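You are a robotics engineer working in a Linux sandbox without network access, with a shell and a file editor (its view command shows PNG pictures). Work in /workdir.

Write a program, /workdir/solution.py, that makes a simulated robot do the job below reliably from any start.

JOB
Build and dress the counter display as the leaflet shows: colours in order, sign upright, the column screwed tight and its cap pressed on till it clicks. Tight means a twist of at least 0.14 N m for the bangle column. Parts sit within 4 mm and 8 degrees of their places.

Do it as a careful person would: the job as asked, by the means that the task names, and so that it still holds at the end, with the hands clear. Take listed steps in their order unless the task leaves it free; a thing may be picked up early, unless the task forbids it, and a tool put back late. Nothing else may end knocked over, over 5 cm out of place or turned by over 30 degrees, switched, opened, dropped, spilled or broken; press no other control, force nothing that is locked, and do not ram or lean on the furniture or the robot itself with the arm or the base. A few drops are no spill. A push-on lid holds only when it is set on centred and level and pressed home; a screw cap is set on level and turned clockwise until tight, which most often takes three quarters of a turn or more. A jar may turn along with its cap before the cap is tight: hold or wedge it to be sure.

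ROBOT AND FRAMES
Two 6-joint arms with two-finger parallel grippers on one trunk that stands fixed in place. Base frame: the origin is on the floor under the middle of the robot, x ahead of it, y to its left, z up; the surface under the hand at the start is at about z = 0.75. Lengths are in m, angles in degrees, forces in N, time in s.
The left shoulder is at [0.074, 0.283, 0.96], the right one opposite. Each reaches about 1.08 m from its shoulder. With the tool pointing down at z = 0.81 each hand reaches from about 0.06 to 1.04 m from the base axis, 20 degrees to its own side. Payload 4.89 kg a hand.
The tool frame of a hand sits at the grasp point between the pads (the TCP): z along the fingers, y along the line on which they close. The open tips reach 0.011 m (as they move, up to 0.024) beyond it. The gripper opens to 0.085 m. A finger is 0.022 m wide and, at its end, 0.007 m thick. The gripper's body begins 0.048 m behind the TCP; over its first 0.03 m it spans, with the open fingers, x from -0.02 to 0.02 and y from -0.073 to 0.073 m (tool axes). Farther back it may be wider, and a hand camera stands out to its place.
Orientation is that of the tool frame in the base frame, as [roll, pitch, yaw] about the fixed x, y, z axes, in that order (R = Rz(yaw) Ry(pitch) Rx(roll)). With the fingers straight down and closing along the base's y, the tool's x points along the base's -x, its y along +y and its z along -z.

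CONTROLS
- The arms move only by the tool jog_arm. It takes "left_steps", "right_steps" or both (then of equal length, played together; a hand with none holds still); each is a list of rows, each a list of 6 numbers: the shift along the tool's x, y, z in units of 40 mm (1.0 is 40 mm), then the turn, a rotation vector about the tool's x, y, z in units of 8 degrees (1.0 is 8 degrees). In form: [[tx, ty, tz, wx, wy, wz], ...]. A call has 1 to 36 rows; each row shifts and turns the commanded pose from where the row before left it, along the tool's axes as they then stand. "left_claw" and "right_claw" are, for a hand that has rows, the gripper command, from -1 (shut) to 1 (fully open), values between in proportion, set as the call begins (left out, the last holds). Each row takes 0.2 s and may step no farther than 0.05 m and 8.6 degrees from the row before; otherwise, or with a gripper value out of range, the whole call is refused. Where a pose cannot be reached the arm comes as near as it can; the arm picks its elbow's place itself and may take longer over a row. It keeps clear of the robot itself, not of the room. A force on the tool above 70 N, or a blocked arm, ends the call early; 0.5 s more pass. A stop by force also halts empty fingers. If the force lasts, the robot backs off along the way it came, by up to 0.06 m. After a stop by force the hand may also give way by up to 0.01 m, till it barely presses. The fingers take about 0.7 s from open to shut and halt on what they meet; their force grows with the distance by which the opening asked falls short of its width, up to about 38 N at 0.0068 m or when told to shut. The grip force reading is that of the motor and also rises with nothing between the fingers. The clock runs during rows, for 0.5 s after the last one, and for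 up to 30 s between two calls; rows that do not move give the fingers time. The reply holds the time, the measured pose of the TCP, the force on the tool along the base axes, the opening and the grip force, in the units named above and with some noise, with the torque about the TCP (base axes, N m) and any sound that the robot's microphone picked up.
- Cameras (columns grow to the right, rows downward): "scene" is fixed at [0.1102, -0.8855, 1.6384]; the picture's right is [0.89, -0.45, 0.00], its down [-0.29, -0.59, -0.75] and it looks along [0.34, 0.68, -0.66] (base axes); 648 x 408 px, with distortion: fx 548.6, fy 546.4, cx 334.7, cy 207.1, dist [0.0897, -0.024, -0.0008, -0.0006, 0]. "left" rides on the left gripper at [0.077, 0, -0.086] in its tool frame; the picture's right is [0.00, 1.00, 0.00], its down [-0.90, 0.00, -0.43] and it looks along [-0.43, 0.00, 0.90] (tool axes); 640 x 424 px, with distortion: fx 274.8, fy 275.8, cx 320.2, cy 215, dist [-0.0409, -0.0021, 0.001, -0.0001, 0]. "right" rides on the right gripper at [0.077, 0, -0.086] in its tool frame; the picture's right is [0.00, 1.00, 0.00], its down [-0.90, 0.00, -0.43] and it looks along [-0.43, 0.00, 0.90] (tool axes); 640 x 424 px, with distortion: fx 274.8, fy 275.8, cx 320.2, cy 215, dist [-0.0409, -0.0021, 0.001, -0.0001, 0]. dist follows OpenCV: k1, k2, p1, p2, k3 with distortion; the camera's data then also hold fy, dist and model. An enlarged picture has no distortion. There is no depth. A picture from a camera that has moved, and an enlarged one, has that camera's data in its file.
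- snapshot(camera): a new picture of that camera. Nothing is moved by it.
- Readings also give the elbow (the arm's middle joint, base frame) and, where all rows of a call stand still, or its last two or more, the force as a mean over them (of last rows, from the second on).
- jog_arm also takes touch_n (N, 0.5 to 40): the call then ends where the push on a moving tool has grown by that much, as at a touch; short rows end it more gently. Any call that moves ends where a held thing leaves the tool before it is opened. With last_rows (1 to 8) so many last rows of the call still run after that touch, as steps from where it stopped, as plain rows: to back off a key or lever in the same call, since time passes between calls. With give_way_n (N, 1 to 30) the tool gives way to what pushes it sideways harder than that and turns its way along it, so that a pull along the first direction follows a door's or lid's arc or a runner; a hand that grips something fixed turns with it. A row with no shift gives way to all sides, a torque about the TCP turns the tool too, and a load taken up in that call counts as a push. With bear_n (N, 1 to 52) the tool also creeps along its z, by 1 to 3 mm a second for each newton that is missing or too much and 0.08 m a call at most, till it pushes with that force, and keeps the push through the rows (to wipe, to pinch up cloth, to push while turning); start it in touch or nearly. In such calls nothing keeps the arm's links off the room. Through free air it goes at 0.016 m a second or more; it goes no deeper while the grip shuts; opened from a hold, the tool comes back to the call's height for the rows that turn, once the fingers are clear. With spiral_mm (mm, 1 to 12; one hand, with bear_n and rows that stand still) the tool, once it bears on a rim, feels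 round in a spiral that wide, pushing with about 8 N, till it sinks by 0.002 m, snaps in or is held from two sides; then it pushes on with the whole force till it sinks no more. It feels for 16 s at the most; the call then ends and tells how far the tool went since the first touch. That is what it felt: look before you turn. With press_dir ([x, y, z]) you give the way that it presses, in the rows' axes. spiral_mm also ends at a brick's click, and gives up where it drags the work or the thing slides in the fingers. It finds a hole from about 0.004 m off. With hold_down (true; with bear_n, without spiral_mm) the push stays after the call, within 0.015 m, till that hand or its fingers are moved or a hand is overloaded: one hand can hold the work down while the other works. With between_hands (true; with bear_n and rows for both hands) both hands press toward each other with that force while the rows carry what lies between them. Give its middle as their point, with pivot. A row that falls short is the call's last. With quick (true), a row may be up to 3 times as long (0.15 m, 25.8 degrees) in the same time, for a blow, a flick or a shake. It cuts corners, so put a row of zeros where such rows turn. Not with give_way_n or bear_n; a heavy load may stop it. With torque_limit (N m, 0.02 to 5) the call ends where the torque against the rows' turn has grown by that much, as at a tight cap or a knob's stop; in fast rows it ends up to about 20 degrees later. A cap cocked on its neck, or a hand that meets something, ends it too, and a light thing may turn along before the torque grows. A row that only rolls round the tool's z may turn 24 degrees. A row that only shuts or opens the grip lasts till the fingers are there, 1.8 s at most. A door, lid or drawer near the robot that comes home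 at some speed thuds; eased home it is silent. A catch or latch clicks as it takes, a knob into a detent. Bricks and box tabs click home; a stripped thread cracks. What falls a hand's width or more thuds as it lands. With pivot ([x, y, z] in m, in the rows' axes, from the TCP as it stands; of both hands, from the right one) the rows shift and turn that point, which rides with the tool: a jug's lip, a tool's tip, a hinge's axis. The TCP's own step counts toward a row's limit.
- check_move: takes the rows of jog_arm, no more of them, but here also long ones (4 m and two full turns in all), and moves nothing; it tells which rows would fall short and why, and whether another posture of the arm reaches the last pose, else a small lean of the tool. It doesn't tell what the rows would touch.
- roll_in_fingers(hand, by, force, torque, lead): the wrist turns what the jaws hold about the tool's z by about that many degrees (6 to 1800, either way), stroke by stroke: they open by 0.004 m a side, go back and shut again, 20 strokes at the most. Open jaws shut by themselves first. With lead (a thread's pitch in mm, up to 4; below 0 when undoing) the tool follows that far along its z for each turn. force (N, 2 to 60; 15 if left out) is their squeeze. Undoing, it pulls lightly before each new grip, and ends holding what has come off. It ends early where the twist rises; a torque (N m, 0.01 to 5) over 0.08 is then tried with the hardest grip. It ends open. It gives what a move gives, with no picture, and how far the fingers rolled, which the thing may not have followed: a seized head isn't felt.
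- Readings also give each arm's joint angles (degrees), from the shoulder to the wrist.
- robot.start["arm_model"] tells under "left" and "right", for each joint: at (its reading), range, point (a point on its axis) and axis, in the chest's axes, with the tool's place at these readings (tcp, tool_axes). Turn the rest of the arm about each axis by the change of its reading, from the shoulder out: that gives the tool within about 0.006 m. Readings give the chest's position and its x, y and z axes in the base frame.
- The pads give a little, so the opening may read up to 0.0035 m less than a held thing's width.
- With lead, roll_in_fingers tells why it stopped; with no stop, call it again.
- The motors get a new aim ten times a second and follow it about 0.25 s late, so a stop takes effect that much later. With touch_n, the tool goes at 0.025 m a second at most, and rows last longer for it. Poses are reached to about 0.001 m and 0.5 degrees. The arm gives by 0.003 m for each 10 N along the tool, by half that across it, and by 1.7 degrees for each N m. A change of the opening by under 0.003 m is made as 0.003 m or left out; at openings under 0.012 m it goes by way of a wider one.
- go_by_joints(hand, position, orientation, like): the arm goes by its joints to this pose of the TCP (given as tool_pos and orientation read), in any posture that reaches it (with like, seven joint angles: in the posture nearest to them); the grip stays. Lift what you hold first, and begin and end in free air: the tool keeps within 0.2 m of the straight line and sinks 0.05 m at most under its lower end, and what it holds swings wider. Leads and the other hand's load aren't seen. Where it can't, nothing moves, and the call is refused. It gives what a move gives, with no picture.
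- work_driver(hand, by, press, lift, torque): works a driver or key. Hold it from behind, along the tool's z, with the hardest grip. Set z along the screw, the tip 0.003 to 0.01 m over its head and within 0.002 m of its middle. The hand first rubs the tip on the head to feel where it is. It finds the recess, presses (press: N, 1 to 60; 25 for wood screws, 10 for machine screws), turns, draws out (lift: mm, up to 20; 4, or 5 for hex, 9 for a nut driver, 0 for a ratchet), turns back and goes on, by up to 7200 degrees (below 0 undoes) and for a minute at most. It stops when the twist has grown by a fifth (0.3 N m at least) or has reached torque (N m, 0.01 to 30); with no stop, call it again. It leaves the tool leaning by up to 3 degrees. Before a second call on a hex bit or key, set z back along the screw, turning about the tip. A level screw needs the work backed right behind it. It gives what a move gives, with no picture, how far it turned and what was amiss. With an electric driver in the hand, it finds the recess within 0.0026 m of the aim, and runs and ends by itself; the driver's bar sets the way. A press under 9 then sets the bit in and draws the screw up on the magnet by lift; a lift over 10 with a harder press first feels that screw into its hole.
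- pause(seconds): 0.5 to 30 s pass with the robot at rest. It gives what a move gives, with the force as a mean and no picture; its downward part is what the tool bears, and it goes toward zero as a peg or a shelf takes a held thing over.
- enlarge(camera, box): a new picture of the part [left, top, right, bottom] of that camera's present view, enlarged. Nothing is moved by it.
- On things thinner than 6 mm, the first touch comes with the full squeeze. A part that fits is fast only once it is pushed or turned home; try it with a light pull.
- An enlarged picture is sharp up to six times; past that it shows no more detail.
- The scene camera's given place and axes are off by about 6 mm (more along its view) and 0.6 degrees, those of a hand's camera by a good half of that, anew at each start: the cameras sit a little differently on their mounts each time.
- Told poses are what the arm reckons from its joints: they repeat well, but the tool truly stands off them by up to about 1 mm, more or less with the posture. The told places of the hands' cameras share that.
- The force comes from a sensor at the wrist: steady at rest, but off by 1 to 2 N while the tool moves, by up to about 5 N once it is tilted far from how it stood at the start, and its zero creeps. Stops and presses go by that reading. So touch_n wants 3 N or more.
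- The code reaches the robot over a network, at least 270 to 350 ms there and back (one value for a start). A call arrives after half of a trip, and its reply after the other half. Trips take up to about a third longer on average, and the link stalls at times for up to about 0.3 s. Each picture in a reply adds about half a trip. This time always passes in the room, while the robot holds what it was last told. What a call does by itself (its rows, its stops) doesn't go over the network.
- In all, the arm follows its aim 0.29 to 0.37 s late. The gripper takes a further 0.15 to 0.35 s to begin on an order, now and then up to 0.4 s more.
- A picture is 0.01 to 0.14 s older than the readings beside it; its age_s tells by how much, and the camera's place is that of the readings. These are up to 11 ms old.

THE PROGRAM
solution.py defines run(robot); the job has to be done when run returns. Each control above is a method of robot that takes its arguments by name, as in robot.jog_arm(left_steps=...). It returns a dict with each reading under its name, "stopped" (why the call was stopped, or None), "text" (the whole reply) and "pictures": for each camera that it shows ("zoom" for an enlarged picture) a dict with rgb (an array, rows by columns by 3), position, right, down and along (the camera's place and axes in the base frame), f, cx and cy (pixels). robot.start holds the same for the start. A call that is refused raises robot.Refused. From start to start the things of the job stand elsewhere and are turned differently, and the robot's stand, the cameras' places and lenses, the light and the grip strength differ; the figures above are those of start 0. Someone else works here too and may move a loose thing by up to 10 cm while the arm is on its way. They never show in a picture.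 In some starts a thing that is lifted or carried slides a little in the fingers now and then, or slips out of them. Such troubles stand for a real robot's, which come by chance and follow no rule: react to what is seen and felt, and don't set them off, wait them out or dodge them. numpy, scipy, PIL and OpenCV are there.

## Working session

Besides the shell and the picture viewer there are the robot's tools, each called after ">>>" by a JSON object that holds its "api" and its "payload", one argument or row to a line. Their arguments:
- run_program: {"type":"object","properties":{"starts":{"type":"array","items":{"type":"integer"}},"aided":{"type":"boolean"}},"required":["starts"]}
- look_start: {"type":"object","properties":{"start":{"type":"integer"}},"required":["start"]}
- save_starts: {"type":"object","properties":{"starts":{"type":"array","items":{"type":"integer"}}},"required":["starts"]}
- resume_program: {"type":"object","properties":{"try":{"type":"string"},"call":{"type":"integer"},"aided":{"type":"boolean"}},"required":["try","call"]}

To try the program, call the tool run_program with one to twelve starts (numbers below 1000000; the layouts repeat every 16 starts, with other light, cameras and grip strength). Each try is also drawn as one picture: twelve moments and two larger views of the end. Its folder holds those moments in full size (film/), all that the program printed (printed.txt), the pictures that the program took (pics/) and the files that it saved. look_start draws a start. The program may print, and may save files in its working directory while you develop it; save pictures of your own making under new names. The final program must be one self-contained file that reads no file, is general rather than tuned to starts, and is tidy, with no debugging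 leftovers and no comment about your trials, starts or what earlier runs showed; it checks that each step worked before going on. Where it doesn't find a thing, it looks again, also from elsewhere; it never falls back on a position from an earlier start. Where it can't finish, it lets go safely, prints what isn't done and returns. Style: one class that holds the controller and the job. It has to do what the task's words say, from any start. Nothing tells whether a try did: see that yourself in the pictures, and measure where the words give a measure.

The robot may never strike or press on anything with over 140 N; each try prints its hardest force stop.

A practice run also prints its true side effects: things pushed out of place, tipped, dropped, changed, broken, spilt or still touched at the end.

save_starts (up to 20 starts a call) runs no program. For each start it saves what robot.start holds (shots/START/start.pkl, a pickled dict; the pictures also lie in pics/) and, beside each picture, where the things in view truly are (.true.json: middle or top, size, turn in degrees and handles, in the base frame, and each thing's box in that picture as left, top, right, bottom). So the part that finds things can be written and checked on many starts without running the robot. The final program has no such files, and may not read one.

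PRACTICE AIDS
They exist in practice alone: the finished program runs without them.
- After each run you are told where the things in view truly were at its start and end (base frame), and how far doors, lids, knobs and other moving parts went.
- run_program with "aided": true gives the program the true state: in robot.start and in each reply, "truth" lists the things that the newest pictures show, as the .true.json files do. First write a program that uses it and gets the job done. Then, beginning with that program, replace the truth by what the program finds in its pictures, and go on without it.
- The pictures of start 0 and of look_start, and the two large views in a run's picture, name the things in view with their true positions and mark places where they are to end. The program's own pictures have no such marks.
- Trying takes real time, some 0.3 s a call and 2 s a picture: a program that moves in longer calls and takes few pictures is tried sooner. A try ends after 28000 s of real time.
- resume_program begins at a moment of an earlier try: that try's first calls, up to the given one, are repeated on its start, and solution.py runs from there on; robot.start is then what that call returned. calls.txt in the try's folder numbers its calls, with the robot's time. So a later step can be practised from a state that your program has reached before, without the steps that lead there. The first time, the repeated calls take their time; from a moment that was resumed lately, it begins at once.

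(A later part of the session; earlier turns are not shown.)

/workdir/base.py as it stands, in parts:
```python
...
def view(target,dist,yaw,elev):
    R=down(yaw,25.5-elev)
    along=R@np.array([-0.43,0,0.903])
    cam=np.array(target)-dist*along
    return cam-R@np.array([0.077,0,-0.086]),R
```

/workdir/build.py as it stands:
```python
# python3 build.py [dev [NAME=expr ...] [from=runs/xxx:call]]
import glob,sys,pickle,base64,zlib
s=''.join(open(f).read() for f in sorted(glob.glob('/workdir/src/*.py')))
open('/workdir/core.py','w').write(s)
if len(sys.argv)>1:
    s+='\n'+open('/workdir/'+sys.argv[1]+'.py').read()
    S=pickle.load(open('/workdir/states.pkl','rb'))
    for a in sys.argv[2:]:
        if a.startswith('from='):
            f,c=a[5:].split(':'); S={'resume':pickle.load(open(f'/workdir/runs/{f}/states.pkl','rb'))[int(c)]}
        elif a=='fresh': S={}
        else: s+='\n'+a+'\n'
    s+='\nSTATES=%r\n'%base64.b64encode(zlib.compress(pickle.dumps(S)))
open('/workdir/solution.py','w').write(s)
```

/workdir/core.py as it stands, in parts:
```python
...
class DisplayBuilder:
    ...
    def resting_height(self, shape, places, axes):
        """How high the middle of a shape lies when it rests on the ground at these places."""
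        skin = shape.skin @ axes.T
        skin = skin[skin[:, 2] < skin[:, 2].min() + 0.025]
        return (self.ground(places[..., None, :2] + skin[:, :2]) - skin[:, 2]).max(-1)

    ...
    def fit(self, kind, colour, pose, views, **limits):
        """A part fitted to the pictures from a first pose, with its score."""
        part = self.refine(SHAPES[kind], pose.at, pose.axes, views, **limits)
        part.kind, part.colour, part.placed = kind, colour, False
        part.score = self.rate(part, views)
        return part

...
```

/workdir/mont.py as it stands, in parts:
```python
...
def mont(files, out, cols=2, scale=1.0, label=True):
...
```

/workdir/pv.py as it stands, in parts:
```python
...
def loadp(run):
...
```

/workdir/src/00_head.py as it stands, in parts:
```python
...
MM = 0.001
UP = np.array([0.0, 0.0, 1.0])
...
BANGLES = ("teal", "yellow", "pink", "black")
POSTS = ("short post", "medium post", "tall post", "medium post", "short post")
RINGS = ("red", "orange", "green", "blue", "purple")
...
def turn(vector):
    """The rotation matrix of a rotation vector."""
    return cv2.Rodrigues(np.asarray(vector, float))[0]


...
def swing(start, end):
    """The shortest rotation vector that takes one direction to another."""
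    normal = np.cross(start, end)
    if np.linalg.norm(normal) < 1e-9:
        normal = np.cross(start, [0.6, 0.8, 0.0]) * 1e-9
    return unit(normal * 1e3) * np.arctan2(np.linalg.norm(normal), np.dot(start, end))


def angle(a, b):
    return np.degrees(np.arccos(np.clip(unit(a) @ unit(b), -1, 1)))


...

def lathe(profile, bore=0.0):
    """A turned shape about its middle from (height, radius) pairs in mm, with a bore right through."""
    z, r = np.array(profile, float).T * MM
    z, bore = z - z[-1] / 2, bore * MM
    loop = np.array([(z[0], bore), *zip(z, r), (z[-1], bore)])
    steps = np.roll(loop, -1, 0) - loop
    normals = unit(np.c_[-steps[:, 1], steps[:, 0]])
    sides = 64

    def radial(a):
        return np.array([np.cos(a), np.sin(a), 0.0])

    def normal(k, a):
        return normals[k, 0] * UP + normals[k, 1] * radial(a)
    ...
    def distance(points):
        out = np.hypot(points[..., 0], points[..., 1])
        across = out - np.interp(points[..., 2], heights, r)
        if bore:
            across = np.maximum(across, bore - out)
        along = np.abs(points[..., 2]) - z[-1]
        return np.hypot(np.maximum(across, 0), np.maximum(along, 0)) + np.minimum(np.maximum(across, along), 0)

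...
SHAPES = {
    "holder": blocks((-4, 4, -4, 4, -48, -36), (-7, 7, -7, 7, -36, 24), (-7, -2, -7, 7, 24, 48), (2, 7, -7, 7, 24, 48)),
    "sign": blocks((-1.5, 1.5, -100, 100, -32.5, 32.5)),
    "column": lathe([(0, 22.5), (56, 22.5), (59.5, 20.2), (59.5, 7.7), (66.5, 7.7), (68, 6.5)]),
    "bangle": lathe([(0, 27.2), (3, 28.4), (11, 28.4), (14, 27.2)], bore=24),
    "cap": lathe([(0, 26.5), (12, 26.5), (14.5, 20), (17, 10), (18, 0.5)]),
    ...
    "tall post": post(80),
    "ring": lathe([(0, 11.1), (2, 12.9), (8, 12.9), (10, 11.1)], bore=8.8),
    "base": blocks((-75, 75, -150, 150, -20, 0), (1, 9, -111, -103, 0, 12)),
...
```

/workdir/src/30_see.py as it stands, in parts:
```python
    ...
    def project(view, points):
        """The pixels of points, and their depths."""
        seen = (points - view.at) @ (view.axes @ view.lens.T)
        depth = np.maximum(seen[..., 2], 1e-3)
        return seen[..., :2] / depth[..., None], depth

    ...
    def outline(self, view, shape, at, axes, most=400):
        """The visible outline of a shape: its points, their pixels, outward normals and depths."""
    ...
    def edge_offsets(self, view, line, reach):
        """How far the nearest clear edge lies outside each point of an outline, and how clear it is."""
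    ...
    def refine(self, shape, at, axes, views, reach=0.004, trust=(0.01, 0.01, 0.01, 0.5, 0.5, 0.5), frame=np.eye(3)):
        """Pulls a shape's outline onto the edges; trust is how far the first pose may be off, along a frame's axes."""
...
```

View /workdir/v/a.png

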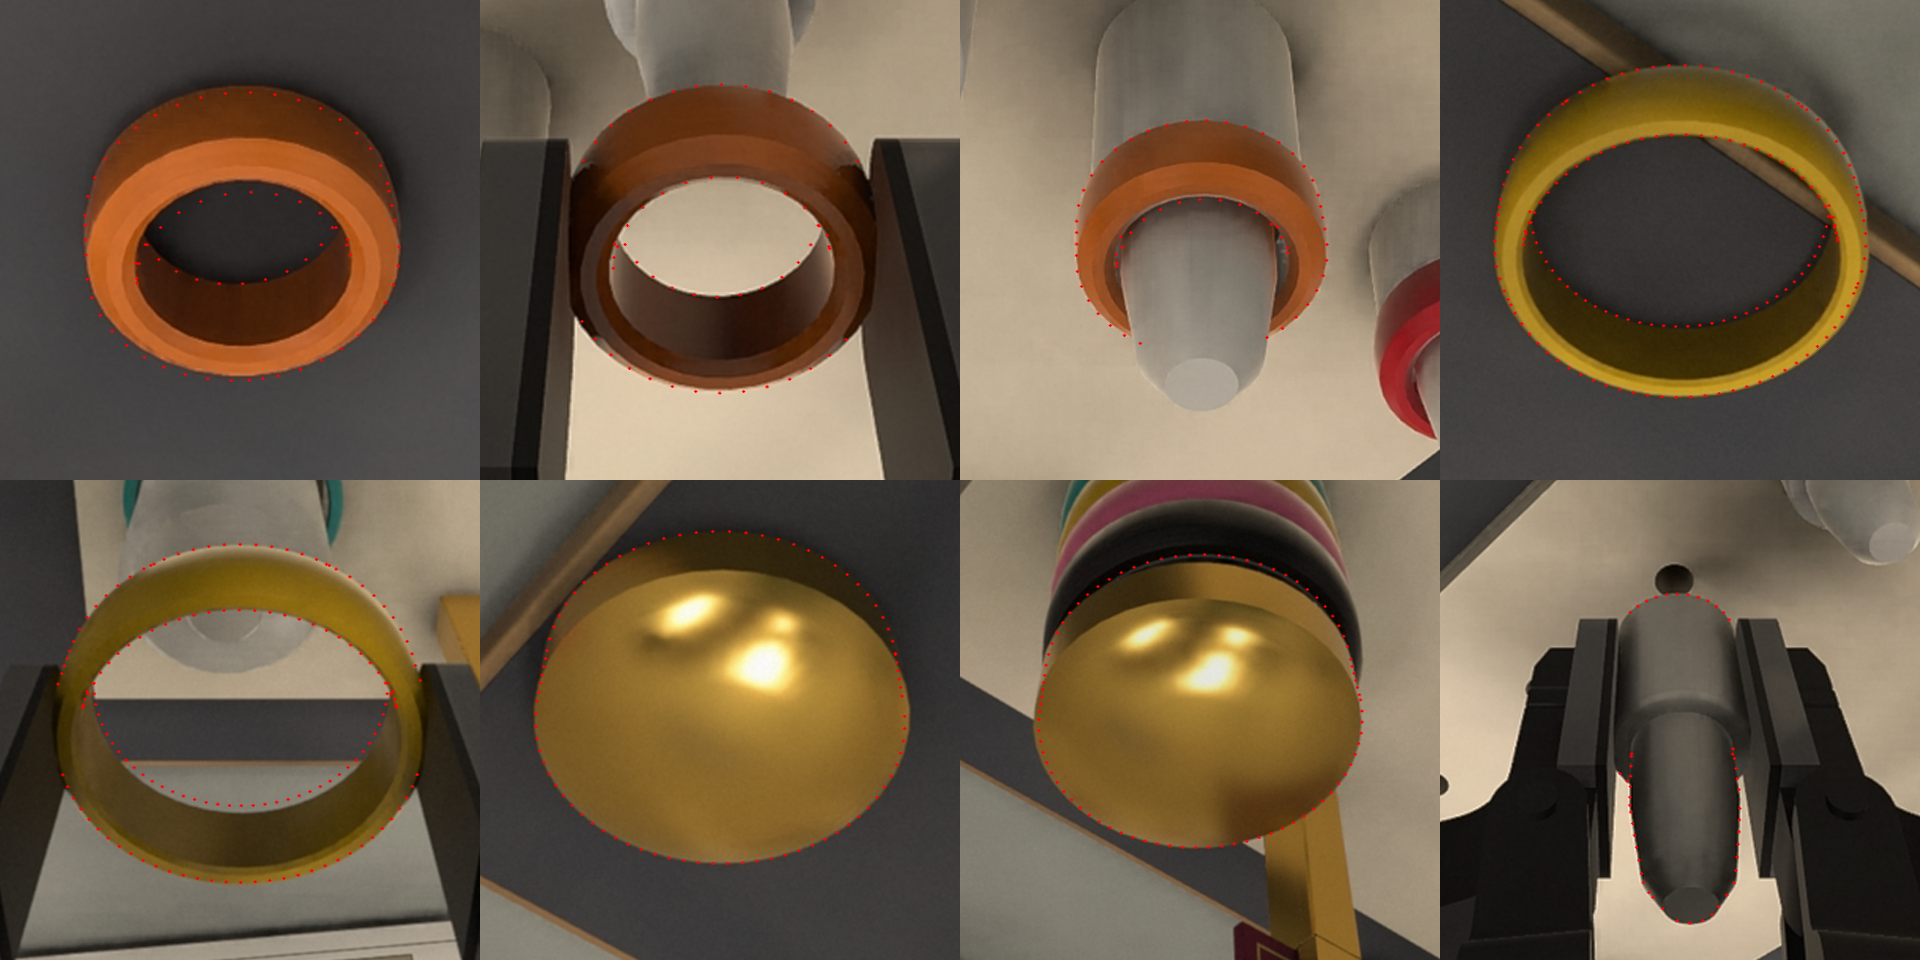

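```bash
cd /workdir && python3 - <<'E'
s=open('src/00_head.py').read()
s=s.replace('''def lathe(profile, bore=0.0):
    """A turned shape about its middle from (height, radius) pairs in mm, with a bore right through."""
    z, r = np.array(profile, float).T * MM
    z, bore = z - z[-1] / 2, bore * MM
    loop = np.array([(z[0], bore), *zip(z, r), (z[-1], bore)])
''','''def lathe(profile, bore=0.0, chamfer=0.0):
    """A turned shape about its middle from (height, radius) pairs in mm, with a chamfered bore right through."""
    z, r = np.array(profile, float).T * MM
    z, bore, chamfer = z - z[-1] / 2, bore * MM, chamfer * MM
    wall = [(z[-1] - chamfer, bore), (z[0] + chamfer, bore)] if bore else []
    loop = np.array([(z[0], bore + chamfer), *zip(z, r), (z[-1], bore + chamfer), *wall])
''')
s=s.replace("across = np.maximum(across, bore - out)","across = np.maximum(across, bore - out + np.maximum(np.abs(points[..., 2]) - z[-1] + chamfer, 0))")
s=s.replace("bore=24)","bore=24, chamfer=1)").replace("bore=8.8)","bore=8.8, chamfer=1)")
open('src/00_head.py','w').write(s)
E
python3 build.py; cat > t_fitshape.py <<'E'
from pv import *
from scipy.optimize import minimize
d,P=loadp('018_start16'); d2,P2=loadp('011_start16')
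def cost(shape,S):
    tot=0;n=0
    for dd,p,at,axes in S:
        f=dd.refine(shape,at,axes,[p.view],0.002,trust=(.002,.002,2e-5,1e-3,1e-3,1e-3 if shape.turned else .02))
        l=dd.outline(p.view,shape,f.at,f.axes); o,c=dd.edge_offsets(p.view,l,0.0008)
        tot+=np.sum(c*np.exp(-.5*(o/0.00025)**2))/len(o); n+=1
    return -tot/n
def sel(kind,PP,dd,h):
    S=[]
    for p in PP:
        if p.fit.kind==kind and p.fit.score>.5 and angle(p.fit.axes[:,2],UP)<8:
            at=p.fit.at.copy()
            if p.tag=='held': at=p.prior.at.copy(); ax=p.prior.axes
            else:
                ax=turn(swing(p.fit.axes[:,2],UP))@p.fit.axes; r=dd.resting_height(p.fit.shape,at[None],ax)[0]
                if abs(r-at[2])>.003: continue
                at[2]=r
            S.append((dd,p,at,ax))
    return S[::max(1,len(S)//10)]
J={'ring':(lambda x:lathe([(0,x[0]-x[1]),(x[2],x[0]),(10-x[2],x[0]),(10,x[0]-x[1])],x[3],x[4]),[13,1.8,2,8.8,1]),
 'bangle':(lambda x:lathe([(0,x[0]-x[1]),(x[2],x[0]),(14-x[2],x[0]),(14,x[0]-x[1])],x[3],x[4]),[28.5,1.2,3,24,1]),
 'cap':(lambda x:lathe([(0,x[0]),(x[1],x[0]),(x[1]+x[2],20),(17,10),(18,.5)]),[26.5,11,3]),
 'medium post':(lambda x:lathe([(0,2.5),(2,4),(12,4),(12,x[0]),(39,x[0]),(40,10.5),(40,8),(50,x[1]),(56,x[2]),(62,x[3]),(66,x[4])]),[11.5,8,7.1,6,3.2])}
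for k in sys.argv[1:]:
    f,x0=J[k]; S=sel(k,P,d,0); c0=cost(SHAPES[k],S)
    r=minimize(lambda x:cost(f(x),S),x0,method='Nelder-Mead',options=dict(maxfev=110,initial_simplex=np.vstack([x0,x0+0.4*np.eye(len(x0))])))
    print(k,len(S),round(c0,3),round(r.fun,3),r.x.round(2),flush=True)
E
export OMP_NUM_THREADS=1 OPENBLAS_NUM_THREADS=1; (python3 t_fitshape.py ring cap > v/o1 2>&1 &) ; python3 t_fitshape.py bangle 'medium post'; sleep 20; cat v/o1; python3 - <<'E'
from pv import *
d,P=loadp('011_start16')
I=[]
for n,k,off,mm in ((5,0,[0,0,.035],50),(23,1,[0,0,.035],50),(14,0,[0,0,-.04],40),(50,0,[0,-.09,0],90),(68,0,[0,.078,-.01],90),(68,1,[0,-.078,-.01],90)):
    p=[p for p in P if p.n==n][k]; f=p.fit
    if p.truth: f.at=f.at.copy(); f.at[2]=p.truth['centre'][2]
    g=NS(at=f.at+off); u,dep=d.project(p.view,g.at); size=600; half=mm*1e-3*p.view.lens[0,0]/dep/2; z=size/2/half
    M=np.array([[z,0,size/2-z*u[0]],[0,z,size/2-z*u[1]]]); i=cv2.warpAffine(np.ascontiguousarray(p.view.rgb[...,::-1]).astype(np.uint8),M,(size,size),flags=cv2.INTER_CUBIC)
    for q in d.outline(p.view,f.shape,f.at,f.axes).pixels: cv2.circle(i,tuple(np.round((M@[*q,1])*8).astype(int)),9,(0,0,255) if f.kind=='holder' else (0,255,0),-1,cv2.LINE_AA,3)
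    I.append(i); print(p.truth)
mont(I,'v/a.png',3,1)
E
```

```text
bangle 18 -0.701 -0.751 [28.43  1.35  1.88 24.03  1.14]
medium post 9 -0.682 -0.719 [11.56  7.87  7.03  6.19  3.43]
ring 17 -0.745 -0.834 [12.86  1.91  1.66  8.94  1.06]
cap 4 -0.634 -0.858 [27.15 10.12  3.55]
{'name': 'sign holder', 'centre': [0.66, 0.31, 0.812], 'size': [0.014, 0.014, 0.096], 'yaw': -90.0, 'tilt': 0, 'foot_top_z': [0.764, 0.86]}
{'name': 'sign holder', 'centre': [0.69, 0.165, 0.818], 'size': [0.014, 0.014, 0.096], 'yaw': 90.0, 'tilt': 0, 'foot_top_z': [0.77, 0.866]}
{'name': 'sign holder', 'centre': [0.69, 0.165, 0.842], 'size': [0.014, 0.014, 0.096], 'yaw': 90.0, 'tilt': 0, 'foot_top_z': [0.794, 0.89]}
{'name': 'display sign', 'centre': [0.495, 0.05, 0.794], 'size': [0.2, 0.003, 0.065], 'yaw': -90.0, 'tilt': 0, 'foot_top_z': [0.762, 0.827]}
{'name': 'display sign', 'centre': [0.69, 0.087, 0.876], 'size': [0.2, 0.003, 0.065], 'yaw': -90.0, 'tilt': 0, 'foot_top_z': [0.844, 0.909]}
{'name': 'display sign', 'centre': [0.69, 0.087, 0.876], 'size': [0.2, 0.003, 0.065], 'yaw': -90.0, 'tilt': 0, 'foot_top_z': [0.844, 0.909]}
```

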